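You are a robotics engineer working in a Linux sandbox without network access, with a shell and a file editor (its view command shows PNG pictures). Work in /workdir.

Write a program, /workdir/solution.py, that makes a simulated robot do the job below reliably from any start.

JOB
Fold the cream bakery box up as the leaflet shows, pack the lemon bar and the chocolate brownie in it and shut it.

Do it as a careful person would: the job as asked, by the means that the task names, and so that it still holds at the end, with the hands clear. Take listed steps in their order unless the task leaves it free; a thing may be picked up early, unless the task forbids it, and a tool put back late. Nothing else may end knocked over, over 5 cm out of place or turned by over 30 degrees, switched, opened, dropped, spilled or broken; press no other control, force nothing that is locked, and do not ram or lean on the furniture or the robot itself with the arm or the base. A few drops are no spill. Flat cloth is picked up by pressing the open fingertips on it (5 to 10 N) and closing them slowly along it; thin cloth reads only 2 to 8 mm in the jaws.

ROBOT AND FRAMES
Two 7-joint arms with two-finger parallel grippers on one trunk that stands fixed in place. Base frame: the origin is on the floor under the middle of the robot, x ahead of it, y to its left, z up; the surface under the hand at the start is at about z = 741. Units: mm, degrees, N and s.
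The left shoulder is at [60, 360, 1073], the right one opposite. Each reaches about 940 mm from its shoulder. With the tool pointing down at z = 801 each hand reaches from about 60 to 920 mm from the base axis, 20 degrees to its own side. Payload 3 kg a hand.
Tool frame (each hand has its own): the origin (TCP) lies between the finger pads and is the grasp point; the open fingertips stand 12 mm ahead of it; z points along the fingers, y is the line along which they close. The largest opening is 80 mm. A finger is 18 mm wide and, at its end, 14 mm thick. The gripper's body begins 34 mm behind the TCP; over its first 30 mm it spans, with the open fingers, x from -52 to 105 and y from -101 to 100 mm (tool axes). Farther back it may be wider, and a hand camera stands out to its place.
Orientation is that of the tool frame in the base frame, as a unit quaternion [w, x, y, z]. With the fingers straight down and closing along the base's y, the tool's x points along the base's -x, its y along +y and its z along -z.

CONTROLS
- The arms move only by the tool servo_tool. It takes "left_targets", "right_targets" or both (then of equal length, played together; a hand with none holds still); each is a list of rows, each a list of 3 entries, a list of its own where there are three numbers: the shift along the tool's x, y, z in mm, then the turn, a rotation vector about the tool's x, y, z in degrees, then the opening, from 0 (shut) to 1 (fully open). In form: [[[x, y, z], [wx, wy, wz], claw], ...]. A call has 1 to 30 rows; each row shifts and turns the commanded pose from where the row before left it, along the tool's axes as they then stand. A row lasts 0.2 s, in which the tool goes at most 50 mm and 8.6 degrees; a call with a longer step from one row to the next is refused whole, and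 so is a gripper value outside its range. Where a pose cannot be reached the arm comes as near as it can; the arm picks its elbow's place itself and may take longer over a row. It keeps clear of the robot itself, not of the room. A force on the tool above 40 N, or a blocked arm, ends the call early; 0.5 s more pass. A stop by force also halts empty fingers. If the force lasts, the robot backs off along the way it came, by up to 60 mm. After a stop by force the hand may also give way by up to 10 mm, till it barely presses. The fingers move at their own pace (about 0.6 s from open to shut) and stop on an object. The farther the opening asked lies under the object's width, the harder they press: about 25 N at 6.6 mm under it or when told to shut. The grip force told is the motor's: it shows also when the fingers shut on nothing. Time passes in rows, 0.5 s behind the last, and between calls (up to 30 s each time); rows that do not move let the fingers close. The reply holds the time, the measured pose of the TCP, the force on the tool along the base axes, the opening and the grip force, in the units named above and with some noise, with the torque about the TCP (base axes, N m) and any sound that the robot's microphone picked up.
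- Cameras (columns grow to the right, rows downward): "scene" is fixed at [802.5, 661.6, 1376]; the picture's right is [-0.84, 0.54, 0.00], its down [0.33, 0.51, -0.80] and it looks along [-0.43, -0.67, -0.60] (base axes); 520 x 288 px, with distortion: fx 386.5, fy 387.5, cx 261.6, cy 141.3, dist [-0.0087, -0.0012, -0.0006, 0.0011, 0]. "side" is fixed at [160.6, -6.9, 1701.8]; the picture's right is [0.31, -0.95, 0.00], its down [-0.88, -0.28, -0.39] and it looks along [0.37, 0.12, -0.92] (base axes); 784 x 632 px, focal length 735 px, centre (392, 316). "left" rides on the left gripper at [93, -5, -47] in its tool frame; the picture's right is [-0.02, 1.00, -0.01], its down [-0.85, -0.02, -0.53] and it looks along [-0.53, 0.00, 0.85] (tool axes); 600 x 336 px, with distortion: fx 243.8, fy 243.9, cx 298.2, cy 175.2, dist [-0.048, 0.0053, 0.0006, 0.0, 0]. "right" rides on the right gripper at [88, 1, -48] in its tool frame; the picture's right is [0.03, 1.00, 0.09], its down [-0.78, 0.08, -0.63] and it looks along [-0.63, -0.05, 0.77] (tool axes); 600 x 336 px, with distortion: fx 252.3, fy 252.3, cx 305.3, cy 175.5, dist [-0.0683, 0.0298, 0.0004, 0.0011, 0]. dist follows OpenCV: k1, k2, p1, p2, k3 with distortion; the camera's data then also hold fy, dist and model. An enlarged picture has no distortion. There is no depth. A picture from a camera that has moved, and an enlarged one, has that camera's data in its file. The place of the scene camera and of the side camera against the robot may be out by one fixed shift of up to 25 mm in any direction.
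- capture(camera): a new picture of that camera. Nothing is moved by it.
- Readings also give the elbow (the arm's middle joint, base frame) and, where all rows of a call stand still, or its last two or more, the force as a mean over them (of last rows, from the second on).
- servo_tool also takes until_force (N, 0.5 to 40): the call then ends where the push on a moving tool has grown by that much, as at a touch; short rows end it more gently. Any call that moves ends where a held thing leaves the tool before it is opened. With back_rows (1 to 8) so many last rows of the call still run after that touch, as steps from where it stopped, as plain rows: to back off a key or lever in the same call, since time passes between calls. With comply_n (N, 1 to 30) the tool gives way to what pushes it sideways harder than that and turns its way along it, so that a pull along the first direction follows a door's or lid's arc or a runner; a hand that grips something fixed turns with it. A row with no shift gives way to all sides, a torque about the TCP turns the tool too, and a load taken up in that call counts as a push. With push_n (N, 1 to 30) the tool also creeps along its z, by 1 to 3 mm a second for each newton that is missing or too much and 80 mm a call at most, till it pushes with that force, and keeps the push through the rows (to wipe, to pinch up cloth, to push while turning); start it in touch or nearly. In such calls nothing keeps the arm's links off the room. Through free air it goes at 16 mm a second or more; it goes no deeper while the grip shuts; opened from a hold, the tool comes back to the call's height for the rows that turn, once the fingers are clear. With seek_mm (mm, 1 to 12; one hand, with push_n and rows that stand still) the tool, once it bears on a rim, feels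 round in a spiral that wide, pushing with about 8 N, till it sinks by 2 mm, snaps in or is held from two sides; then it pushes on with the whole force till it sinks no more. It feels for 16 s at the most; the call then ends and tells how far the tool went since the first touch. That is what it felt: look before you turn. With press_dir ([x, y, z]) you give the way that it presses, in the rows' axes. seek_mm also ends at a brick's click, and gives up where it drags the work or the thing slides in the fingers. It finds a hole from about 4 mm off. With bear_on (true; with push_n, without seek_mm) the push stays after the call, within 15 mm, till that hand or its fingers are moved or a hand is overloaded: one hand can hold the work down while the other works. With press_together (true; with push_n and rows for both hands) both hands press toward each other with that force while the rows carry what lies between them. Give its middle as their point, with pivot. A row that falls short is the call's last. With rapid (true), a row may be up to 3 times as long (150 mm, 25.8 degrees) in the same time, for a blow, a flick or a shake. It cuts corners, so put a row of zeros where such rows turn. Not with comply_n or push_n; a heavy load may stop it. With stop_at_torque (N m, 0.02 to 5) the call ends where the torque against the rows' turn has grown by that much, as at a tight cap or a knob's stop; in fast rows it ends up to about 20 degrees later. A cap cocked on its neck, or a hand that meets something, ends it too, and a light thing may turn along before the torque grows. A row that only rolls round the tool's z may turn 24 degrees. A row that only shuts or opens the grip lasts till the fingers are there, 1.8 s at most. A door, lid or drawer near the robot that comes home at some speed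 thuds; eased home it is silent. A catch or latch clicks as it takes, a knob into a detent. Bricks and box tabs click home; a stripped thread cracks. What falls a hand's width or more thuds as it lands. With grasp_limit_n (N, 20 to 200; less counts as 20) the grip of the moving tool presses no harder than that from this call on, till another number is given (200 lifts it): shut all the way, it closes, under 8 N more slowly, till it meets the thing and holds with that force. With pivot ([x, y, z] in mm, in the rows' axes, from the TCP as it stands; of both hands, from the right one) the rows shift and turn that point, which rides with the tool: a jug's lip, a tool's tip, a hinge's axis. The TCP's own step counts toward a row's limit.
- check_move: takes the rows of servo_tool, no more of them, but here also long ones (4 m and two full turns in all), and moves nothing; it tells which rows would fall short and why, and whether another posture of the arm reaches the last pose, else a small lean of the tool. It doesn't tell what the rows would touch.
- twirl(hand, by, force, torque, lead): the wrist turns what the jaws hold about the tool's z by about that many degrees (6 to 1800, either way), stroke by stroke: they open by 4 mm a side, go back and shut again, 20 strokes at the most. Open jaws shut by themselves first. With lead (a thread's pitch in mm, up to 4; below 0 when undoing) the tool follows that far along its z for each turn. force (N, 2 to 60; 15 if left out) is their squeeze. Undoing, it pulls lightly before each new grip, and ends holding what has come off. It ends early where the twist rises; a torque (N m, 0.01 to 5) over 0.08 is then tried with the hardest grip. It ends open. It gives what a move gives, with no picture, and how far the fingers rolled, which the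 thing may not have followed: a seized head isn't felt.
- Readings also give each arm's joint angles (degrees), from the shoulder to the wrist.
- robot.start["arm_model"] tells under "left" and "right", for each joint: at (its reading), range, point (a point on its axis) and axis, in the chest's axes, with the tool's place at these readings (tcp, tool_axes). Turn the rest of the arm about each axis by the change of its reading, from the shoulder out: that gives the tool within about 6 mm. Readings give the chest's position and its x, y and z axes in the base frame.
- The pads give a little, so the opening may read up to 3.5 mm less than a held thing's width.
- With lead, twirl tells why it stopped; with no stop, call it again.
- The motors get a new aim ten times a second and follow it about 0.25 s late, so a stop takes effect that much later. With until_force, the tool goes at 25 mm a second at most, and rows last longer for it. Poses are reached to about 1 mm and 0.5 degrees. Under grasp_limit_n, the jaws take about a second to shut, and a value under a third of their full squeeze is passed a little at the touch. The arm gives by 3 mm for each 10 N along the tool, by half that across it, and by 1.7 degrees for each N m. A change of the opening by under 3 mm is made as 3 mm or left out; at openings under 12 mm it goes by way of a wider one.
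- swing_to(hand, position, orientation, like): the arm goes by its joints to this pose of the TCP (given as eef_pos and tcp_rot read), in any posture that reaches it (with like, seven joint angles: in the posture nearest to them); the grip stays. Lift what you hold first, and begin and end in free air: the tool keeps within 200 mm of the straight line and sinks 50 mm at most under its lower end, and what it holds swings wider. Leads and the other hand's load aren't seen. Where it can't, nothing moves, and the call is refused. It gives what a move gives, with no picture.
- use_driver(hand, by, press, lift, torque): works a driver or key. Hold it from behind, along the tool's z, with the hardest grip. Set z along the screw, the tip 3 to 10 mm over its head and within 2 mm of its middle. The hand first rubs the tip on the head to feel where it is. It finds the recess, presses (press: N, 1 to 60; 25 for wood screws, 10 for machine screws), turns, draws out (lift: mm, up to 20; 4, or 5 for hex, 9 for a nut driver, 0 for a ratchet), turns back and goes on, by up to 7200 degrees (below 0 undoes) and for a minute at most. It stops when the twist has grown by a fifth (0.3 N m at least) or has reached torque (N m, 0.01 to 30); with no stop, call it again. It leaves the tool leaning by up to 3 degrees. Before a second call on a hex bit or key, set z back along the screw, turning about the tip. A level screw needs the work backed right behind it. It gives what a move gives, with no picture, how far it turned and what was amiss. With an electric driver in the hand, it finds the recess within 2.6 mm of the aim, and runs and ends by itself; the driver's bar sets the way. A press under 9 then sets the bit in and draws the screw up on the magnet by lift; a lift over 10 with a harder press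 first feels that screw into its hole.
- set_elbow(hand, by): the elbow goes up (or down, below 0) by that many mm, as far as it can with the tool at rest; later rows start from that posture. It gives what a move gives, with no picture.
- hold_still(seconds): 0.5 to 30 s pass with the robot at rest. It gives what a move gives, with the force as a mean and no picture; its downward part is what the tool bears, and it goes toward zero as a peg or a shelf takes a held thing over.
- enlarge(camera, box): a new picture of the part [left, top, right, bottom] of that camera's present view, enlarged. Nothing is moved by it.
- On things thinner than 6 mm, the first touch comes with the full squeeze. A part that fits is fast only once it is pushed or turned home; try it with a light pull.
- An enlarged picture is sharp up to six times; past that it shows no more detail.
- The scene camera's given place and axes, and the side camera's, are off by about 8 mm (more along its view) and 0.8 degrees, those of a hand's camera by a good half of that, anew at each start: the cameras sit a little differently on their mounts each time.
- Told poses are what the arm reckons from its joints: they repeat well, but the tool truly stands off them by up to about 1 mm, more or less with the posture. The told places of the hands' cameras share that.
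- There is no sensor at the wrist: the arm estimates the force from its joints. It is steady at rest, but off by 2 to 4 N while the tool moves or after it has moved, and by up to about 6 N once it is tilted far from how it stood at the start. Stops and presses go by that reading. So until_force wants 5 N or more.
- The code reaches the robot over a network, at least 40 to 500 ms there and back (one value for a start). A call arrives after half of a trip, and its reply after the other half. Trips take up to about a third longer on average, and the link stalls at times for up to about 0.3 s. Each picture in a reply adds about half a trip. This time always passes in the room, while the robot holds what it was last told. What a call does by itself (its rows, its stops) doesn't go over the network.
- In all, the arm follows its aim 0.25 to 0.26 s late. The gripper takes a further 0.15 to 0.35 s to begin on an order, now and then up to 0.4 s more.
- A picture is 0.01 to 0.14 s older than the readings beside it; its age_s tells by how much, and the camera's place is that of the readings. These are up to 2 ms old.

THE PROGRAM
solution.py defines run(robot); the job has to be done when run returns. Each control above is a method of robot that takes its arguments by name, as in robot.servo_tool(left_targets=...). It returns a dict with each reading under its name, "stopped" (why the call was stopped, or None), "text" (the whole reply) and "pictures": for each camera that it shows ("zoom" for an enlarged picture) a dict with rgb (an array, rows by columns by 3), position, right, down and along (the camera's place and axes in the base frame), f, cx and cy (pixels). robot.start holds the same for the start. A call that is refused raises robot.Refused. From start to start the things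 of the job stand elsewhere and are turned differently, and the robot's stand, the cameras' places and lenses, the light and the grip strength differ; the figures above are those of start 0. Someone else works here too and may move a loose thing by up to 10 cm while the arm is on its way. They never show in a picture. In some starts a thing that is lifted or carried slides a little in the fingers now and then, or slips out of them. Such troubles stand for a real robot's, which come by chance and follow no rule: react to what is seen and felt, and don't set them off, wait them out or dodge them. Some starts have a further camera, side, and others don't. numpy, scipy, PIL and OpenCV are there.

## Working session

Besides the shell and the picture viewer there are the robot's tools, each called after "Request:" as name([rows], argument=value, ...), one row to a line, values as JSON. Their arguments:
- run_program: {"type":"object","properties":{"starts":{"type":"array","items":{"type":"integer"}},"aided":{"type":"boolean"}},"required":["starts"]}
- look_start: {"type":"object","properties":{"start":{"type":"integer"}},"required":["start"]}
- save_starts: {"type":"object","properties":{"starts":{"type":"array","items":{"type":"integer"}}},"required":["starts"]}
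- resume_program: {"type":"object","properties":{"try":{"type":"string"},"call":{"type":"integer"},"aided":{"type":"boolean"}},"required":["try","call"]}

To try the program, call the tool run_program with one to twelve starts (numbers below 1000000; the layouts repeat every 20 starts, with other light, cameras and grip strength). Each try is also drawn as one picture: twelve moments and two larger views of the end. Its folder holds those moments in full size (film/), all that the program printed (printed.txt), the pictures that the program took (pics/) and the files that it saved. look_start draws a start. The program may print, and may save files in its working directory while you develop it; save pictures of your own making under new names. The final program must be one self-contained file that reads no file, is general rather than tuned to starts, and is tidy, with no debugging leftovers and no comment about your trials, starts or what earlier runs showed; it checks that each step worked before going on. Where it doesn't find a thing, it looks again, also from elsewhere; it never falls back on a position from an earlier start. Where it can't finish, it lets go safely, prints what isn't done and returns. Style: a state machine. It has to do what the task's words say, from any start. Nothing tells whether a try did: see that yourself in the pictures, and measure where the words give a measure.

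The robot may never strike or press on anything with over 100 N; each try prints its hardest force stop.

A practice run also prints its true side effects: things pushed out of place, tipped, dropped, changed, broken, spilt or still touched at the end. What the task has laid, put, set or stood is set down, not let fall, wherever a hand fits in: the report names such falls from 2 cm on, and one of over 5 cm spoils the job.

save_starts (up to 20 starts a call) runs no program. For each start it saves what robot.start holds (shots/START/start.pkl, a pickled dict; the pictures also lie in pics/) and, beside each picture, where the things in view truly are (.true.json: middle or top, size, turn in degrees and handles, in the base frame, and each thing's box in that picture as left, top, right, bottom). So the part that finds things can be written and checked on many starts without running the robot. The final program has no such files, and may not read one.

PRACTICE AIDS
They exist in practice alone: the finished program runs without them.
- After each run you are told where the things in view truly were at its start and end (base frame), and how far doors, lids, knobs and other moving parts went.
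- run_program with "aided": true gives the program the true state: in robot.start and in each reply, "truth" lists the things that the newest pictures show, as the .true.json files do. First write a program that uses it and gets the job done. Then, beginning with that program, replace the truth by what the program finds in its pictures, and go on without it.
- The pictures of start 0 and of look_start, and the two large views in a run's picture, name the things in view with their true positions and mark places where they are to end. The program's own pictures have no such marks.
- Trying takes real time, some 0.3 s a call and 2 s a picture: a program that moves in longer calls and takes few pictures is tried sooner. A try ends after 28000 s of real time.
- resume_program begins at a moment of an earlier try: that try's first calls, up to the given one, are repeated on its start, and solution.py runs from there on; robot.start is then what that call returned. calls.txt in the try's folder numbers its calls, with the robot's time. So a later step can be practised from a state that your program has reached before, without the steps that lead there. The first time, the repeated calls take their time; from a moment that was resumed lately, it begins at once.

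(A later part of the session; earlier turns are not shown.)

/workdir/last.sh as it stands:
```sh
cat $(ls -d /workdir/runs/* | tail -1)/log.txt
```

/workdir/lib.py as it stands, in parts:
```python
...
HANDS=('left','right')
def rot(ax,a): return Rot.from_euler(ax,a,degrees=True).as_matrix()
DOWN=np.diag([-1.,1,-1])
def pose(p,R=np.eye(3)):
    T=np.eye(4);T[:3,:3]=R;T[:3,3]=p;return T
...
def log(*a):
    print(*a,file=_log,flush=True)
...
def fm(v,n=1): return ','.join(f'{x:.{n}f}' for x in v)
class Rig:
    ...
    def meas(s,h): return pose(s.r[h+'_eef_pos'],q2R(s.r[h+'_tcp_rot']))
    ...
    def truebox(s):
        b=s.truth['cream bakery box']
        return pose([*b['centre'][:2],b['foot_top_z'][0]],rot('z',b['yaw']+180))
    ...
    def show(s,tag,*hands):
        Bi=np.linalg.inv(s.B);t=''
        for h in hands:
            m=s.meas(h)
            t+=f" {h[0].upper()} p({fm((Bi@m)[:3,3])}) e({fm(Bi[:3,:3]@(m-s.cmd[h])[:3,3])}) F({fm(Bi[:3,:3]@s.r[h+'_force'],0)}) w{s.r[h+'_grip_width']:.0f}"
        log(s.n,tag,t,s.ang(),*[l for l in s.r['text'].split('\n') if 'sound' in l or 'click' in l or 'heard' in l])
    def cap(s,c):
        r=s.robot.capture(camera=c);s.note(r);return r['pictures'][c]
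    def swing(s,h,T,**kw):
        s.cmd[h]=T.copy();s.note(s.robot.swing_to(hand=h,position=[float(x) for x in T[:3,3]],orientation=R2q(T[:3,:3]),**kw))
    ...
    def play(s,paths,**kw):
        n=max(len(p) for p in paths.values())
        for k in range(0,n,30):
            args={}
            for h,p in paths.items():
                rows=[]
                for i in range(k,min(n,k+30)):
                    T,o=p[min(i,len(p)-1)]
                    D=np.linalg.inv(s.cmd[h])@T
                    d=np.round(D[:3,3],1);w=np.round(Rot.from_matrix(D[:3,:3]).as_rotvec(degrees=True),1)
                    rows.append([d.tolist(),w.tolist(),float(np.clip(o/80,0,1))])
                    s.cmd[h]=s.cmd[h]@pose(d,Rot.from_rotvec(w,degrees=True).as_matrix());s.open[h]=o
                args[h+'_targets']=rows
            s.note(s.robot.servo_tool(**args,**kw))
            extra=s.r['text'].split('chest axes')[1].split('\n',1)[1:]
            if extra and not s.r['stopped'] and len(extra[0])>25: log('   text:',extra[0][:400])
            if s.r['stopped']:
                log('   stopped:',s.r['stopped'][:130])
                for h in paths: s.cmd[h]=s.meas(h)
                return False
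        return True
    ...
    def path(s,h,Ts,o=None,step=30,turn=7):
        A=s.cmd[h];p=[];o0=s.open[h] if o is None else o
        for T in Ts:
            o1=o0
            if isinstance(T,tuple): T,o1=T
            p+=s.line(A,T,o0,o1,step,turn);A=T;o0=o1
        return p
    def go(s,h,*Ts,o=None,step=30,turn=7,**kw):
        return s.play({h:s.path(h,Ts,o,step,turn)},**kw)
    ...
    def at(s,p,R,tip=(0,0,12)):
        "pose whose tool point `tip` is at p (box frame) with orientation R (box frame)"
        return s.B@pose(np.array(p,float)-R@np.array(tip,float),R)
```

```bash
cd /workdir; ./last.sh
```

```text
3 press  R p(-0.0,11.7,13.9) e(0.0,0.7,9.9) F(6,-6,24) w77  box(450,-79,733,0,t0)
[-1.5  0.1  0.2]
6 squeeze  R p(-0.6,10.2,14.6) e(-0.6,2.2,10.6) F(4,1,24) w65 Ls=1 box(450,-79,733,0,t0)
17.3
7 phi3 w70 gf16.6  R p(-0.8,9.7,16.1) e(-0.8,2.4,9.5) F(4,-0,21) w65 Ls=5 box(450,-79,733,0,t0)
8 phi6 w70 gf15.9  R p(-0.9,8.8,18.0) e(-0.9,2.5,9.0) F(3,-0,18) w65 Ls=10 box(450,-79,733,0,t0)
9 phi9 w69 gf1.7  R p(-1.6,3.9,18.2) e(-1.6,-1.1,6.7) F(3,-8,12) w32  box(461,-78,733,0,t0)
10 phi12 w68 gf22.2  R p(-1.4,3.8,17.2) e(-1.4,0.2,3.4) F(2,-1,8) w0  box(478,-77,733,-1,t0)
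11 phi15 w67 gf22.9  R p(-1.2,2.4,18.1) e(-1.2,0.5,2.1) F(1,2,2) w0  box(478,-77,733,-1,t0)
12 phi18 w66 gf22.6  R p(0.5,-0.4,19.0) e(0.5,-0.4,1.1) F(2,-0,-0) w0  box(476,-78,733,-1,t0)
13 phi21 w65 gf23.0  R p(-0.0,-1.7,19.9) e(0.0,0.3,0.1) F(0,-0,-1) w0  box(477,-78,733,-1,t0)
14 phi24 w63 gf22.5  R p(-0.2,-3.6,21.3) e(-0.2,0.7,-0.2) F(-0,-1,-1) w0  box(477,-78,733,-1,t0)
15 phi27 w61 gf22.8  R p(-0.2,-6.3,23.4) e(-0.2,0.4,0.4) F(2,0,-1) w0  box(477,-78,733,-1,t0)
16 phi30 w59 gf22.2  R p(0.2,-9.6,24.5) e(0.2,-0.4,0.3) F(2,-1,-1) w0  box(477,-78,733,-1,t0)
18 rel  R p(-0.8,2.3,115.5) e(-0.8,-0.3,0.5) F(2,-1,-0) w80  box(471,-77,733,-1,t0)
20 press  R p(0.2,10.5,13.8) e(0.2,-0.5,9.8) F(-7,6,25) w75  box(471,-77,733,-1,t0)
[-1.7 -0.1 -0.5]
   stopped: stopped in row 1 (right hand): the force on the tool passed its limit at 51 N (the readings are from after the stop); the commande
23 squeeze  R p(1.1,8.3,14.2) e(0.5,0.2,-0.3) F(-0,0,1) w69  box(474,-77,733,-1,t0)
0.1
   text: stops so far: 1, the hardest at 51 N
24 phi3 w70 gf0.1  R p(1.5,6.3,15.9) e(1.4,-0.9,9.4) F(-9,6,26) w64  box(473,-76,733,-1,t0)
   text: stops so far: 1, the hardest at 51 N
25 phi6 w70 gf0.1  R p(1.6,5.6,17.7) e(1.5,-0.6,8.7) F(-3,8,25) w64  box(474,-76,733,-1,t0)
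   text: stops so far: 1, the hardest at 51 N
26 phi9 w69 gf0.1  R p(1.5,4.5,19.6) e(1.4,-0.5,8.2) F(-5,8,22) w64  box(474,-76,733,-1,t0)
   text: stops so far: 1, the hardest at 51 N
27 phi12 w68 gf0.0  R p(1.5,3.4,21.5) e(1.5,-0.2,7.7) F(-4,8,22) w64  box(474,-76,733,-1,t0)
   text: stops so far: 1, the hardest at 51 N
28 phi15 w67 gf0.1  R p(1.4,1.6,23.3) e(1.4,-0.2,7.3) F(-3,7,22) w63  box(474,-76,733,-1,t0)
   text: stops so far: 1, the hardest at 51 N
29 phi18 w66 gf0.2  R p(1.4,-1.0,24.8) e(1.3,-1.0,6.9) F(-4,7,23) w59  box(474,-76,733,-1,t0)
   text: stops so far: 1, the hardest at 51 N
30 phi21 w65 gf0.1  R p(1.7,-2.7,26.6) e(1.7,-0.6,6.8) F(-2,10,23) w59  box(474,-76,733,-1,t0)
   text: stops so far: 1, the hardest at 51 N
31 phi24 w63 gf0.1  R p(1.4,-4.3,28.5) e(1.3,-0.0,7.0) F(-4,10,25) w58  box(474,-76,733,-1,t0)
   text: stops so far: 1, the hardest at 51 N
32 phi27 w61 gf0.1  R p(1.5,-8.1,29.6) e(1.5,-1.4,6.6) F(-4,7,23) w54  box(473,-76,733,-1,t0)
   text: stops so far: 1, the hardest at 51 N
33 phi30 w59 gf0.1  R p(1.5,-9.8,31.2) e(1.5,-0.6,7.0) F(-4,9,25) w53  box(473,-76,733,-1,t0)
   text: stops so far: 1, the hardest at 51 N
   text: stops so far: 1, the hardest at 51 N
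35 rel  R p(0.4,2.3,114.3) e(0.5,-0.3,-0.7) F(2,1,-1) w80  box(484,-77,733,-1,t0)
```

```bash
cd /workdir
python3 - <<'E'
s=open('lib.py').read()
s=s.replace("len(extra[0])>25","len(extra[0])>45")
open('lib.py','w').write(s)
E
cat > prim.py <<'E'
NEAR=DOWN; FAR=rot('z',180)@DOWN
SIDE={-1:('left',NEAR),1:('right',FAR)}
inv=np.linalg.inv
def err(g,h,F): return F[:3,:3].T@(g.meas(h)-g.cmd[h])[:3,3]
def tipat(g,h,F,tip): return (inv(F)@g.meas(h)@[*tip,1])[:3]
def shifted(T,d): 
    T=T.copy();T[:3,3]+=d;return T
def rise(g,h,z=90):
    T=g.cmd[h].copy();T[2,3]=g.B[2,3]+12+z;g.go(h,T,step=20)
def press(g,h,p,R,o,depth=8,surf=3,zt=90):
    g.go(h,g.at([*p,zt],R),o=o);g.go(h,g.at([*p,surf+4],R),step=20)
    g.go(h,g.at([*p,surf-depth],R),step=1.2);g.show('press',h)
def relocate(g):
    z=g.B[2,3];g.B=g.truebox();g.B[2,3]=z
def edge_lift(g,h,F,R,tip,L,o,top=60,push=17,zt=90):
    "F: flap frame (x outward, origin on hinge line at table level); R in base frame"
    P=lambda x,z:pose((F@[x,0,z,1])[:3]-R@tip,R)
    g.go(h,P(L+6,zt),o=o);g.go(h,P(L+6,4),step=20)
    g.go(h,P(L+5,-1),P(L-3,-1),step=1.2);x=L-3
    for i in range(3):
        f=F[:3,0]@g.r[h+'_force'];g.show(f'edge f{f:.0f}',h)
        if f>push-3: break
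        x-=min(4,(push-f)/3.5);g.go(h,P(x,-1),step=1.2)
    g.go(h,*[P(x-L+L*np.cos(a),-1+L*np.sin(a)) for a in np.radians(np.arange(3,top+1,3))],step=5);g.show('lifted',h)
    return P
def overfold(g,h,P,L,ang):
    r=0.62*L
    pt=lambda a,r=r:P(r*np.cos(np.radians(a))+1.5*np.sin(np.radians(a)),1.5+r*np.sin(np.radians(a))-1.5*np.cos(np.radians(a)))
    g.go(h,P(L*np.cos(np.radians(75))+1.5,0.7*L),*[pt(a) for a in np.linspace(95,ang,8)],step=3);g.show(f'over{ang}',h)
    g.go(h,*[pt(a) for a in np.linspace(ang,95,8)],P(16,r),step=5);g.show('rest',h)
def side(g,sg,ang):
    h,R=SIDE[sg];k,Rk=SIDE[-sg]
    g.go(h,g.at([sg*140,0,90],R))
    press(g,k,[-sg*62,0],Rk,70)
    F=g.B@pose([sg*81.5,0,0],rot('z',90-90*sg))
    P=edge_lift(g,h,F,g.B[:3,:3]@R,np.array([-9,0,12.]),43,0)
    overfold(g,h,P,43,ang)
    rise(g,h);rise(g,k)
def ear(g,sg,e,ang=155):
    h,R=SIDE[sg]
    # ear frame: x inward, y along the flat ear
    def P(a,z,r=30):
        a=np.radians(a);d=np.array([np.sin(a),np.cos(a)]);n=np.array([-np.cos(a),np.sin(a)])
        c=r*d+n*(1.5+9*abs(n[0])+14*abs(n[1]))
        return g.at([sg*(81.5-c[0]),e*(73.5+c[1]),z],R)
    g.go(h,P(-18,90),o=0);g.go(h,P(-18,9),step=20)
    for a0,a1 in ((-18,45),(45,90),(90,ang)):
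        g.go(h,*[P(a,9) for a in np.linspace(a0,a1,8)[1:]],step=6);g.show(f'ear{a1}',h)
    g.go(h,*[P(a,9) for a in np.linspace(ang,55,8)[1:]],step=10);rise(g,h);g.show('ear rest',h)
E
cat > e4.py <<'E'
def run(robot):
    g=Rig(robot);g.B=g.truebox()
    g.cap('scene')
    g.swing('right',g.at([140,0,200],FAR));log(g.r['right_joint angles'])
    g.go('left',g.at([-140,0,200],NEAR));log(g.r['left_joint angles'])
    side(g,-1,163);g.cap('side');relocate(g)
    side(g,1,163);g.cap('side');relocate(g)
    for sg in (-1,1):
        k,Rk=SIDE[-sg]
        for e in (1,-1):
            g.go(SIDE[sg][0],g.at([sg*110,e*100,90],SIDE[sg][1]))
            press(g,k,[-sg*64,0],Rk,40,depth=5)
            ear(g,sg,e);rise(g,k)
    g.cap('side');g.show('end')
E
cat lib.py prim.py e4.py > solution.py
```

```text
(no output)
```

Request:
run_program(starts=[10], aided=true)

```text
start 10: the program ran to its end; ended at 196 s after 89 calls; force stops 4, the hardest at 46 N; side effects: none; picture: runs/014_start10/film.png
truly, at the start (base frame, mm): cream bakery box middle [472.0, -193.0, 736.0], turned -174.0 degrees; lemon bar middle [460.0, 151.0, 758.0], turned 55.0 degrees; cream bakery box inside top [472.0, -195.0, 738.0], turned -174.0 degrees; chocolate brownie middle [536.0, 123.0, 758.0], turned -91.0 degrees; serving board middle [506.0, 153.0, 740.0], turned -116.0 degrees; cream bakery box back wall middle [481.0, -291.0, 736.0], turned to -0.0 degrees (shut 90.0, open 0.0); cream bakery box left back ear middle [584.0, -281.0, 736.0], turned to 0.0 degrees (shut 90.0, open 0.0); cream bakery box left side middle [574.0, -183.0, 736.0], turned to 0.0 degrees (shut 90.0, open 0.0); cream bakery box right back ear middle [379.0, -301.0, 736.0],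 turned to 0.0 degrees (shut 90.0, open 0.0); cream bakery box right side middle [369.0, -203.0, 736.0], turned to 0.0 degrees (shut 90.0, open 0.0); cream bakery box lid middle [490.0, -384.0, 736.0], turned to 0.0 degrees (shut 90.0, open 0.0); cream bakery box left lid wing middle [583.0, -378.0, 736.0], turned to 0.0 degrees (shut 90.0, open 0.0); cream bakery box front wall middle [462.0, -96.0, 736.0], turned to -0.0 degrees (shut 90.0, open 0.0); cream bakery box right lid wing middle [398.0, -396.0, 736.0], turned to 0.0 degrees (shut 90.0, open 0.0); cream bakery box wall top middle [460.0, -71.0, 736.0], turned to -0.0 degrees (shut 90.0, open 0.0); cream bakery box left front ear middle [565.0, -84.0, 736.0], turned to -0.0 degrees (shut 90.0, open 0.0)
truly, at the end (base frame, mm): cream bakery box middle [485.0, -343.0, 737.0], turned -174.0 degrees; lemon bar middle [460.0, 151.0, 758.0], turned 55.0 degrees; cream bakery box inside top [485.0, -344.0, 738.0], turned -174.0 degrees; chocolate brownie middle [536.0, 123.0, 758.0], turned -91.0 degrees; cream bakery box right front ear middle [373.0, -253.0, 737.0], turned to 1.1 degrees (shut 90.0, open 0.0); cream bakery box inner wall middle [471.0, -196.0, 737.0], turned to 0.1 degrees (shut 90.0, open 0.0); cream bakery box wall top middle [473.0, -220.0, 737.0], turned to -0.0 degrees (shut 90.0, open 0.0); cream bakery box front wall middle [476.0, -245.0, 737.0], turned to -0.0 degrees (shut 90.0, open 0.0); cream bakery box left side middle [588.0, -333.0, 737.0], turned to 0.2 degrees (shut 90.0, open 0.0); cream bakery box back wall middle [495.0, -440.0, 737.0], turned to 0.0 degrees (shut 90.0, open 0.0); cream bakery box left back ear middle [597.0, -430.0, 737.0], turned to -0.0 degrees (shut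 90.0, open 0.0); cream bakery box right side middle [382.0, -353.0, 737.0], turned to 0.0 degrees (shut 90.0, open 0.0); cream bakery box left front ear middle [578.0, -233.0, 737.0], turned to 0.0 degrees (shut 90.0, open 0.0); cream bakery box right back ear middle [392.0, -450.0, 737.0], turned to 0.9 degrees (shut 90.0, open 0.0); cream bakery box lid middle [504.0, -533.0, 736.0], turned to 0.0 degrees (shut 90.0, open 0.0); cream bakery box left lid wing middle [597.0, -527.0, 737.0], turned to 0.0 degrees (shut 90.0, open 0.0)
truly, parts that move: cream bakery box back wall turns from 90 (shut) to 0 (open) degrees: -0 at the start, -0 to -0 on the way, 0 at the end; cream bakery box left back ear turns from 90 (shut) to 0 (open) degrees: 0 at the start, 0 to 0 on the way, -0 at the end; cream bakery box left side turns from 90 (shut) to 0 (open) degrees: 0 at the start, 0 to 0.2 on the way, 0.2 at the end; cream bakery box right back ear turns from 90 (shut) to 0 (open) degrees: 0 at the start, 0 to 0.9 on the way, 0.9 at the end; cream bakery box right side turns from 90 (shut) to 0 (open) degrees: 0 at the start, -0.1 to 0 on the way, 0 at the end; cream bakery box lid turns from 90 (shut) to 0 (open) degrees: 0 at the start, 0 to 0 on the way, 0 at the end; cream bakery box left lid wing turns from 90 (shut) to 0 (open) degrees: 0 at the start, 0 to 0 on the way, 0 at the end; cream bakery box front wall turns from 90 (shut) to 0 (open) degrees: -0 at the start, -0.1 to -0 on the way, -0 at the end
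```

```bash
cd /workdir; ./last.sh
```

```text
[-40.7, 29.0, 62.8, 117.9, -32.8, 52.5, -145.8]
[45.9, 23.1, 20.1, 107.7, -10.0, 51.0, 76.8]
7 press  R p(62.0,0.1,15.6) e(-0.0,0.1,8.6) F(-6,-4,21) w70  box(472,-193,736,6,t0)
10 edge f4  L p(-136.5,-0.5,13.0) e(-6.0,-0.6,2.0) F(-4,3,4) w0  box(472,-193,736,6,t0)
11 edge f4  L p(-136.2,-0.7,13.0) e(-9.4,-0.7,2.0) F(-4,2,4) w0  box(472,-193,736,6,t0)
12 edge f4  L p(-136.2,-0.7,13.0) e(-13.1,-0.7,2.0) F(-4,3,5) w0  box(472,-193,736,6,t0)
14 lifted  L p(-136.2,-0.8,13.0) e(-38.4,-0.8,-35.3) F(-4,3,4) w0  box(472,-193,736,6,t0)
15 over163  L p(-136.2,-0.8,13.0) e(-70.7,-0.8,-9.8) F(-7,10,20) w0  box(472,-193,736,6,t0)
16 rest  L p(-175.4,0.1,20.2) e(-69.0,0.1,-18.5) F(-1,1,-0) w0  box(472,-193,736,6,t0)
   stopped: stopped in row 4 (left hand): the force on the tool passed its limit at 43 N (the readings are from after the stop); the commanded
23 press  L p(-130.5,-2.2,15.5) e(0.0,0.0,0.0) F(-1,-0,2) w70 Rfe=1 Rbe=1 box(473,-193,737,6,t0)
26 edge f8  R p(133.1,0.2,12.9) e(2.6,0.2,1.9) F(8,-0,2) w0 Rfe=1 Rbe=1 box(472,-194,737,6,t0)
27 edge f8  R p(130.1,0.2,13.0) e(2.3,0.2,2.0) F(8,-2,1) w0 Rfe=1 Rbe=1 box(469,-194,737,6,t0)
28 edge f8  R p(128.1,-0.2,12.8) e(2.8,-0.2,1.8) F(8,-1,1) w0 Rfe=1 Rbe=1 box(467,-195,737,6,t0)
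30 lifted  R p(101.3,1.0,48.6) e(-0.0,1.0,0.4) F(1,-1,-3) w0 Rfe=1 Rbe=1 box(463,-195,737,6,t0)
31 over163  R p(64.6,0.7,22.6) e(-0.8,0.7,-0.1) F(0,-0,-0) w0 Rfe=1 Rbe=1 box(463,-195,737,6,t0)
32 rest  R p(106.7,0.7,38.6) e(0.2,0.7,-0.1) F(-1,-1,-2) w0 Rfe=1 Rbe=1 box(463,-195,737,6,t0)
39 press  R p(63.8,0.8,15.5) e(-0.1,0.8,5.5) F(-4,-3,15) w40 Rfe=1 Rbe=1 box(463,-195,736,6,t0)
42 ear45  L p(-72.2,106.7,20.8) e(0.6,-0.5,-0.2) F(-1,1,-1) w0 Rfe=1 Rbe=1 box(463,-195,736,6,t0)
43 ear90  L p(-51.5,88.8,19.8) e(0.0,-0.2,-1.2) F(-1,-0,1) w0 Rfe=1 Rbe=1 box(463,-195,736,6,t0)
44 ear155  L p(-53.8,52.5,20.8) e(0.9,-0.4,-0.2) F(-1,0,-0) w0 Rfe=1 Rbe=1 box(463,-195,736,6,t0)
46 ear rest  L p(-66.7,105.3,87.2) e(0.7,-0.2,-14.8) F(-1,-0,-1) w0 Rfe=1 Rbe=1 box(463,-195,736,6,t0)
51 press  R p(63.4,0.7,53.6) e(-0.5,0.6,43.6) F(0,-0,2) w40 Rfe=1 Rbe=1 box(463,-195,737,6,t0)
   stopped: stopped in row 5 (left hand): the force on the tool passed its limit at 40 N (the readings are from after the stop); the commanded
55 ear45  L p(-77.8,50.5,16.1) e(-5.0,157.8,-4.9) F(-1,1,-1) w0 Rfe=1 Rbe=1 box(463,-195,737,6,t0)
56 ear90  L p(-56.6,68.8,15.7) e(-5.1,157.8,-5.3) F(-0,0,-1) w0 Rfe=1 Rbe=1 box(463,-195,737,6,t0)
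57 ear155  L p(-59.6,104.6,15.8) e(-4.9,157.5,-5.2) F(-1,1,-2) w0 Rfe=1 Rbe=1 box(463,-195,737,6,t0)
59 ear rest  L p(-72.2,52.4,39.6) e(-4.9,158.0,-62.4) F(-0,1,-0) w0 Rfe=1 Rbe=1 box(463,-195,737,6,t0)
   stopped: stopped in row 3 (left hand): the force on the tool passed its limit at 40 N (the readings are from after the stop); the commanded
68 press  L p(-62.9,-0.6,15.3) e(1.1,-0.6,5.3) F(0,4,14) w40 Rfe=1 Rbe=1 box(486,-342,737,6,t0)
71 ear45  R p(53.1,40.3,143.6) e(-19.8,-67.0,122.6) F(1,-1,-0) w0 Rfe=1 Rbe=1 box(485,-342,737,6,t0)
72 ear90  R p(53.1,40.2,143.5) e(1.6,-48.9,122.5) F(1,-1,-0) w0 Rfe=1 Rbe=1 box(485,-342,737,6,t0)
73 ear155  R p(52.6,40.5,143.7) e(-2.0,-12.3,122.7) F(0,-1,-0) w0 Rfe=1 Rbe=1 box(485,-342,737,6,t0)
75 ear rest  R p(52.1,41.4,146.1) e(-15.2,-64.2,44.1) F(0,-0,-1) w0 Rfe=1 Rbe=1 box(485,-342,737,6,t0)
   stopped: stopped in row 3 (left hand): the force on the tool passed its limit at 46 N (the readings are from after the stop); the commanded
80 press  L p(-62.2,-2.3,15.3) e(1.8,-2.3,5.3) F(1,-1,15) w40 Rfe=1 Rbe=1 box(486,-343,737,5,t0)
83 ear45  R p(57.2,-172.0,64.7) e(-15.6,-64.8,43.7) F(-0,0,-0) w0 Rfe=1 Rbe=1 box(486,-343,737,5,t0)
84 ear90  R p(35.7,-153.2,65.2) e(-15.8,-64.2,44.2) F(-0,-1,-1) w0 Rfe=1 Rbe=1 box(486,-343,737,5,t0)
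85 ear155  R p(39.7,-116.9,64.8) e(-15.0,-64.0,43.8) F(-2,-1,-1) w0 Rfe=1 Rbe=1 box(486,-343,737,5,t0)
87 ear rest  R p(51.3,-169.7,146.2) e(-16.0,-64.1,44.2) F(-0,0,-2) w0 Rfe=1 Rbe=1 box(486,-343,737,5,t0)
89 end  Rfe=1 Rbe=1 box(485,-343,737,6,t0)
```

```bash
cd /workdir
cat > e5.py <<'E'
def rows(A,Ts,o=0):
    out=[]
    for T in Ts:
        D=inv(A)@T;out.append([D[:3,3].tolist(),Rot.from_matrix(D[:3,:3]).as_rotvec(degrees=True).tolist(),o]);A=T
    return out
def run(robot):
    g=Rig(robot);z=g.truebox()[2,3]
    first=True
    for c in ((450,-60),(450,-200),(600,-150)):
      for yaw in (-90,-60,-45,-30,-15):
        g.B=pose([*c,z],rot('z',yaw))
        ds=[220,190,170,150,140,130,120,110,100,90,80]
        L=[g.at([-150,0,150],NEAR)]+[g.at([-d/2,0,20],NEAR) for d in ds]
        R=[g.at([150,0,150],FAR)]+[g.at([d/2,0,20],FAR) for d in ds]
        r=robot.check_move(left_targets=rows(g.cmd['left'],L),right_targets=rows(g.cmd['right'],R))
        if first: log({k:v for k,v in r.items() if k not in('truth','text')});first=False
        log(c,yaw,r['text'][:420])
E
cat lib.py prim.py e5.py > solution.py
```

```text
(no output)
```

Request:
run_program(starts=[10], aided=true)

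```text
start 10: the program ran to its end; ended at 4 s after 15 calls; force stops 0; side effects: none; picture: runs/015_start10/film.png
truly, at the start (base frame, mm): cream bakery box middle [472.0, -193.0, 736.0], turned -174.0 degrees; lemon bar middle [460.0, 151.0, 758.0], turned 55.0 degrees; cream bakery box inside top [472.0, -195.0, 738.0], turned -174.0 degrees; chocolate brownie middle [536.0, 123.0, 758.0], turned -91.0 degrees; serving board middle [506.0, 153.0, 740.0], turned -116.0 degrees; cream bakery box back wall middle [481.0, -291.0, 736.0], turned to -0.0 degrees (shut 90.0, open 0.0); cream bakery box left back ear middle [584.0, -281.0, 736.0], turned to 0.0 degrees (shut 90.0, open 0.0); cream bakery box left side middle [574.0, -183.0, 736.0], turned to 0.0 degrees (shut 90.0, open 0.0); cream bakery box right back ear middle [379.0, -301.0, 736.0], turned to 0.0 degrees (shut 90.0, open 0.0); cream bakery box right side middle [369.0, -203.0, 736.0], turned to 0.0 degrees (shut 90.0, open 0.0); cream bakery box lid middle [490.0, -384.0, 736.0], turned to 0.0 degrees (shut 90.0, open 0.0); cream bakery box left lid wing middle [583.0, -378.0, 736.0], turned to 0.0 degrees (shut 90.0, open 0.0); cream bakery box front wall middle [462.0, -96.0, 736.0], turned to -0.0 degrees (shut 90.0, open 0.0); cream bakery box right lid wing middle [398.0, -396.0, 736.0], turned to 0.0 degrees (shut 90.0, open 0.0); cream bakery box wall top middle [460.0, -71.0, 736.0], turned to -0.0 degrees (shut 90.0, open 0.0); cream bakery box left front ear middle [565.0, -84.0, 736.0], turned to -0.0 degrees (shut 90.0, open 0.0)
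truly, at the end (base frame, mm): cream bakery box middle [472.0, -193.0, 736.0], turned -174.0 degrees; lemon bar middle [460.0, 151.0, 758.0], turned 55.0 degrees; cream bakery box inside top [472.0, -195.0, 738.0], turned -174.0 degrees; chocolate brownie middle [536.0, 123.0, 758.0], turned -91.0 degrees; serving board middle [506.0, 153.0, 740.0], turned -116.0 degrees; cream bakery box back wall middle [481.0, -291.0, 736.0], turned to -0.0 degrees (shut 90.0, open 0.0); cream bakery box left back ear middle [584.0, -281.0, 736.0], turned to 0.0 degrees (shut 90.0, open 0.0); cream bakery box left side middle [574.0, -183.0, 736.0], turned to 0.0 degrees (shut 90.0, open 0.0); cream bakery box right back ear middle [379.0, -301.0, 736.0], turned to 0.0 degrees (shut 90.0, open 0.0); cream bakery box right side middle [369.0, -203.0, 736.0], turned to 0.0 degrees (shut 90.0, open 0.0); cream bakery box lid middle [490.0, -384.0, 736.0], turned to 0.0 degrees (shut 90.0, open 0.0); cream bakery box left lid wing middle [583.0, -378.0, 736.0], turned to 0.0 degrees (shut 90.0, open 0.0); cream bakery box front wall middle [462.0, -96.0, 736.0], turned to -0.0 degrees (shut 90.0, open 0.0); cream bakery box right lid wing middle [398.0, -396.0, 736.0], turned to 0.0 degrees (shut 90.0, open 0.0); cream bakery box wall top middle [460.0, -71.0, 736.0], turned to -0.0 degrees (shut 90.0, open 0.0); cream bakery box left front ear middle [565.0, -84.0, 736.0], turned to -0.0 degrees (shut 90.0, open 0.0)
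truly, parts that move: cream bakery box back wall turns from 90 (shut) to 0 (open) degrees: -0 at the start, -0 to -0 on the way, -0 at the end; cream bakery box left back ear turns from 90 (shut) to 0 (open) degrees: 0 at the start, 0 to 0 on the way, 0 at the end; cream bakery box left side turns from 90 (shut) to 0 (open) degrees: 0 at the start, 0 to 0 on the way, 0 at the end; cream bakery box right back ear turns from 90 (shut) to 0 (open) degrees: 0 at the start, 0 to 0 on the way, 0 at the end; cream bakery box right side turns from 90 (shut) to 0 (open) degrees: 0 at the start, 0 to 0 on the way, 0 at the end; cream bakery box lid turns from 90 (shut) to 0 (open) degrees: 0 at the start, 0 to 0 on the way, 0 at the end; cream bakery box left lid wing turns from 90 (shut) to 0 (open) degrees: 0 at the start, 0 to 0 on the way, 0 at the end; cream bakery box front wall turns from 90 (shut) to 0 (open) degrees: -0 at the start, -0 to -0 on the way, -0 at the end
```

```bash
cd /workdir; ./last.sh
```

```text
{'stopped': None, 'every row is in reach': '', 'pictures': {}}
(450, -60) -90 every row is in reach
(450, -60) -60 left hand would fall short: row 11 (row 11: the arm would meet the other arm; short by 3.0 mm and 0.0 degrees; another posture of the arm reaches the last pose)
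(450, -60) -45 left hand would fall short: row 5, 6 (row 5: the arm would meet the other arm; short by 8.0 mm and 0.0 degrees; another posture of the arm reaches the last pose)
(450, -60) -30 every row is in reach
(450, -60) -15 left hand would fall short: row 3 (row 3: the arm would meet the other arm; short by 11.0 mm and 0.0 degrees; another posture of the arm reaches the last pose)
(450, -200) -90 every row is in reach
(450, -200) -60 every row is in reach
(450, -200) -45 left hand would fall short: row 3 (row 3: the arm would meet the other arm; short by 9.0 mm and 0.0 degrees; another posture of the arm reaches the last pose)
(450, -200) -30 left hand would fall short: row 3 (row 3: the arm would meet the other arm; short by 8.0 mm and 0.0 degrees; another posture of the arm reaches the last pose)
(450, -200) -15 left hand would fall short: row 3 (row 3: the arm would meet the other arm; short by 8.0 mm and 0.0 degrees; another posture of the arm reaches the last pose)
(600, -150) -90 every row is in reach
(600, -150) -60 every row is in reach
(600, -150) -45 left hand would fall short: row 3, 4 (row 3: the arm would meet the other arm; short by 4.0 mm and 0.0 degrees; another posture of the arm reaches the last pose)
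(600, -150) -30 left hand would fall short: row 3 (row 3: the arm would meet the other arm; short by 13.0 mm and 0.0 degrees; another posture of the arm reaches the last pose)
(600, -150) -15 left hand would fall short: row 2 (row 2: the arm would meet the other arm; short by 20.0 mm and 0.0 degrees; another posture of the arm reaches the last pose)
```

```bash
cd /workdir
cat > e5.py <<'E'
import re
def rows(A,Ts,o=0):
    out=[]
    for T in Ts:
        D=inv(A)@T;out.append([D[:3,3].tolist(),Rot.from_matrix(D[:3,:3]).as_rotvec(degrees=True).tolist(),o]);A=T
    return out
def run(robot):
    g=Rig(robot);z=g.truebox()[2,3]
    Z=70
    for c in ((430,-60),(430,-200),(600,-150)):
      for yaw in ((-15,-30,-45,-60,-90) if c[1]!=-200 else (-90,-60,-45,-30,-15)):
        g.B=pose([*c,z],rot('z',yaw))
        if g.n==0:
            g.swing('right',g.at([170,0,Z+60],FAR));g.go('left',g.at([-170,0,Z+60],NEAR))
        for i in range(2):
            g.play({'right':g.path('right',[g.at([160,0,Z],FAR)]),'left':g.path('left',[g.at([-160,0,Z],NEAR)])})
            for h in HANDS: g.cmd[h]=g.meas(h) if np.abs(err(g,h,g.B)).max()>3 else g.cmd[h]
        for sg in (-1,1):
            h,R=SIDE[sg];k,Rk=SIDE[-sg]
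            g.go(k,g.at([-sg*62,0,Z],Rk));e=np.abs(err(g,k,g.B)).max()
            if e>3:g.cmd[k]=g.meas(k)
            ds=[200,180,160,150,140,130,120,110,100,90,80]
            t=robot.check_move(**{h+'_targets':rows(g.cmd[h],[g.at([sg*(d-62),0,Z],R) for d in ds])})['text']
            m=re.search(r'row (\d+): ([^;]*); short by ([\d.]+)',t)
            log(c,yaw,h,f'e{e:.0f}',(ds[int(m[1])-1]+float(m[3]),m[2][-12:]) if m else t,fm(g.r[k+'_joint angles'],0))
            g.go(k,g.at([-sg*160,0,Z],Rk))
E
cat lib.py prim.py e5.py > solution.py
```

```text
(no output)
```

Request:
run_program(starts=[18], aided=true)

```text
start 18: the program ran to its end; ended at 166 s after 122 calls; force stops 0; side effects: none; picture: runs/016_start18/film.png
truly, at the start (base frame, mm): cream bakery box middle [696.0, -218.0, 751.0], turned 178.0 degrees; lemon bar middle [623.0, 95.0, 773.0], turned 91.0 degrees; cream bakery box inside top [695.0, -219.0, 753.0], turned 178.0 degrees; chocolate brownie middle [539.0, 145.0, 773.0], turned -134.0 degrees; cream bakery box right back ear middle [589.0, -312.0, 751.0], turned to 0.0 degrees (shut 90.0, open 0.0); cream bakery box right lid wing middle [596.0, -408.0, 751.0], turned to 0.0 degrees (shut 90.0, open 0.0); cream bakery box right side middle [592.0, -214.0, 751.0], turned to 0.0 degrees (shut 90.0, open 0.0); cream bakery box back wall middle [692.0, -316.0, 751.0], turned to -0.0 degrees (shut 90.0, open 0.0); cream bakery box lid middle [689.0, -409.0, 751.0], turned to 0.0 degrees (shut 90.0, open 0.0); serving board middle [575.0, 121.0, 755.0], turned 70.0 degrees; cream bakery box lid flap middle [686.0, -497.0, 751.0], turned to 0.0 degrees (shut 90.0, open 0.0); cream bakery box right front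 ear middle [596.0, -114.0, 751.0], turned to -0.0 degrees (shut 90.0, open 0.0); cream bakery box left lid wing middle [782.0, -415.0, 751.0], turned to 0.0 degrees (shut 90.0, open 0.0); cream bakery box left back ear middle [795.0, -319.0, 751.0], turned to 0.0 degrees (shut 90.0, open 0.0); cream bakery box front wall middle [699.0, -119.0, 751.0], turned to -0.0 degrees (shut 90.0, open 0.0); cream bakery box left side middle [799.0, -221.0, 751.0], turned to 0.0 degrees (shut 90.0, open 0.0)
truly, at the end (base frame, mm): cream bakery box middle [696.0, -218.0, 751.0], turned 178.0 degrees; lemon bar middle [623.0, 95.0, 773.0], turned 91.0 degrees; cream bakery box inside top [695.0, -219.0, 753.0], turned 178.0 degrees; chocolate brownie middle [539.0, 145.0, 773.0], turned -134.0 degrees; cream bakery box right back ear middle [589.0, -312.0, 751.0], turned to 0.0 degrees (shut 90.0, open 0.0); cream bakery box back wall middle [692.0, -316.0, 751.0], turned to -0.0 degrees (shut 90.0, open 0.0); cream bakery box right side middle [592.0, -214.0, 751.0], turned to 0.0 degrees (shut 90.0, open 0.0); cream bakery box right lid wing middle [596.0, -408.0, 751.0], turned to 0.0 degrees (shut 90.0, open 0.0); serving board middle [575.0, 121.0, 755.0], turned 70.0 degrees; cream bakery box right front ear middle [596.0, -114.0, 751.0], turned to -0.0 degrees (shut 90.0, open 0.0); cream bakery box inner wall middle [700.0, -70.0, 751.0], turned to 0.0 degrees (shut 90.0, open 0.0); cream bakery box lid middle [689.0, -409.0, 751.0], turned to 0.0 degrees (shut 90.0, open 0.0); cream bakery box wall top middle [700.0, -94.0, 751.0], turned to -0.0 degrees (shut 90.0, open 0.0); cream bakery box front wall middle [699.0, -119.0, 751.0], turned to -0.0 degrees (shut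 90.0, open 0.0); cream bakery box left back ear middle [795.0, -319.0, 751.0], turned to 0.0 degrees (shut 90.0, open 0.0); cream bakery box lid flap middle [686.0, -497.0, 751.0], turned to 0.0 degrees (shut 90.0, open 0.0)
truly, parts that move: cream bakery box right back ear turns from 90 (shut) to 0 (open) degrees: 0 at the start, 0 to 0 on the way, 0 at the end; cream bakery box right lid wing turns from 90 (shut) to 0 (open) degrees: 0 at the start, 0 to 0 on the way, 0 at the end; cream bakery box right side turns from 90 (shut) to 0 (open) degrees: 0 at the start, 0 to 0 on the way, 0 at the end; cream bakery box back wall turns from 90 (shut) to 0 (open) degrees: -0 at the start, -0 to -0 on the way, -0 at the end; cream bakery box lid turns from 90 (shut) to 0 (open) degrees: 0 at the start, 0 to 0 on the way, 0 at the end; cream bakery box lid flap turns from 90 (shut) to 0 (open) degrees: 0 at the start, 0 to 0 on the way, 0 at the end; cream bakery box right front ear turns from 90 (shut) to 0 (open) degrees: -0 at the start, -0 to -0 on the way, -0 at the end; cream bakery box left lid wing turns from 90 (shut) to 0 (open) degrees: 0 at the start, 0 to 0 on the way, 0 at the end
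```

```bash
cd /workdir; ./last.sh
```

```text
(430, -60) -15 left e0 (179.0, 'he other arm') -11,26,41,133,-34,32,-108
(430, -60) -15 right e0 (90.0, 'he other arm') 31,20,20,135,-14,27,47
(430, -60) -30 left e1 (148.0, 'he other arm') -10,23,39,136,-31,29,-96
(430, -60) -30 right e1 (90.0, 'he other arm') 28,19,21,137,-15,27,32
(430, -60) -45 left e1 (90.0, 'he other arm') -8,20,37,139,-27,27,-84
(430, -60) -45 right e1 (90.0, 'he other arm') 25,18,22,137,-15,26,15
(430, -60) -60 left e0 (90.0, 'he other arm') -7,18,35,142,-24,25,-71
(430, -60) -60 right e1 (90.0, 'he other arm') 22,19,23,137,-16,27,-1
(430, -60) -90 left e0 (90.0, 'he other arm') -3,13,33,148,-19,22,-44
(430, -60) -90 right e0 (90.0, 'he other arm') 17,21,25,134,-19,28,-33
(430, -200) -90 left e0 (99.0, 'he other arm') -18,5,30,159,-8,17,-69
(430, -200) -90 right e1 (90.0, 'he other arm') 30,35,24,111,-22,39,-22
(430, -200) -60 left e1 (140.0, 'he other arm') -23,10,34,153,-16,20,-93
(430, -200) -60 right e1 (90.0, 'he other arm') 36,32,20,114,-17,37,7
(430, -200) -45 left e1 (174.0, 'he other arm') -23,12,36,150,-20,22,-105
(430, -200) -45 right e1 (90.0, 'he other arm') 40,32,18,113,-16,37,23
(430, -200) -30 left e0 (195.0, 'he other arm') -25,14,38,148,-23,23,-117
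(430, -200) -30 right e0 (90.0, 'he other arm') 44,32,16,112,-14,37,38
(430, -200) -15 left e1 (212.0, 'he other arm') -26,16,40,145,-26,24,-128
(430, -200) -15 right e1 (160.0, 'he other arm') 48,34,13,110,-11,38,53
(600, -150) -15 left e0 (211.0, 'he other arm') -13,39,33,108,-30,42,-128
(600, -150) -15 right e2 (200.0, 'he other arm') 37,42,10,93,-10,46,36
(600, -150) -30 left e0 (193.0, 'he other arm') -12,36,30,110,-28,40,-115
(600, -150) -30 right e2 (140.0, 'he other arm') 34,41,13,96,-12,45,22
(600, -150) -45 left e0 (170.0, 'he other arm') -11,34,28,114,-25,38,-103
(600, -150) -45 right e2 (90.0, 'he other arm') 30,41,15,96,-14,45,7
(600, -150) -60 left e1 (129.0, 'he other arm') -10,31,25,118,-22,36,-90
(600, -150) -60 right e2 (90.0, 'he other arm') 26,42,18,95,-18,45,-8
(600, -150) -90 left e1 (99.0, 'he other arm') -6,26,20,124,-17,32,-63
(600, -150) -90 right e1 (100.0, 'he other arm') 21,46,23,89,-22,49,-38
```

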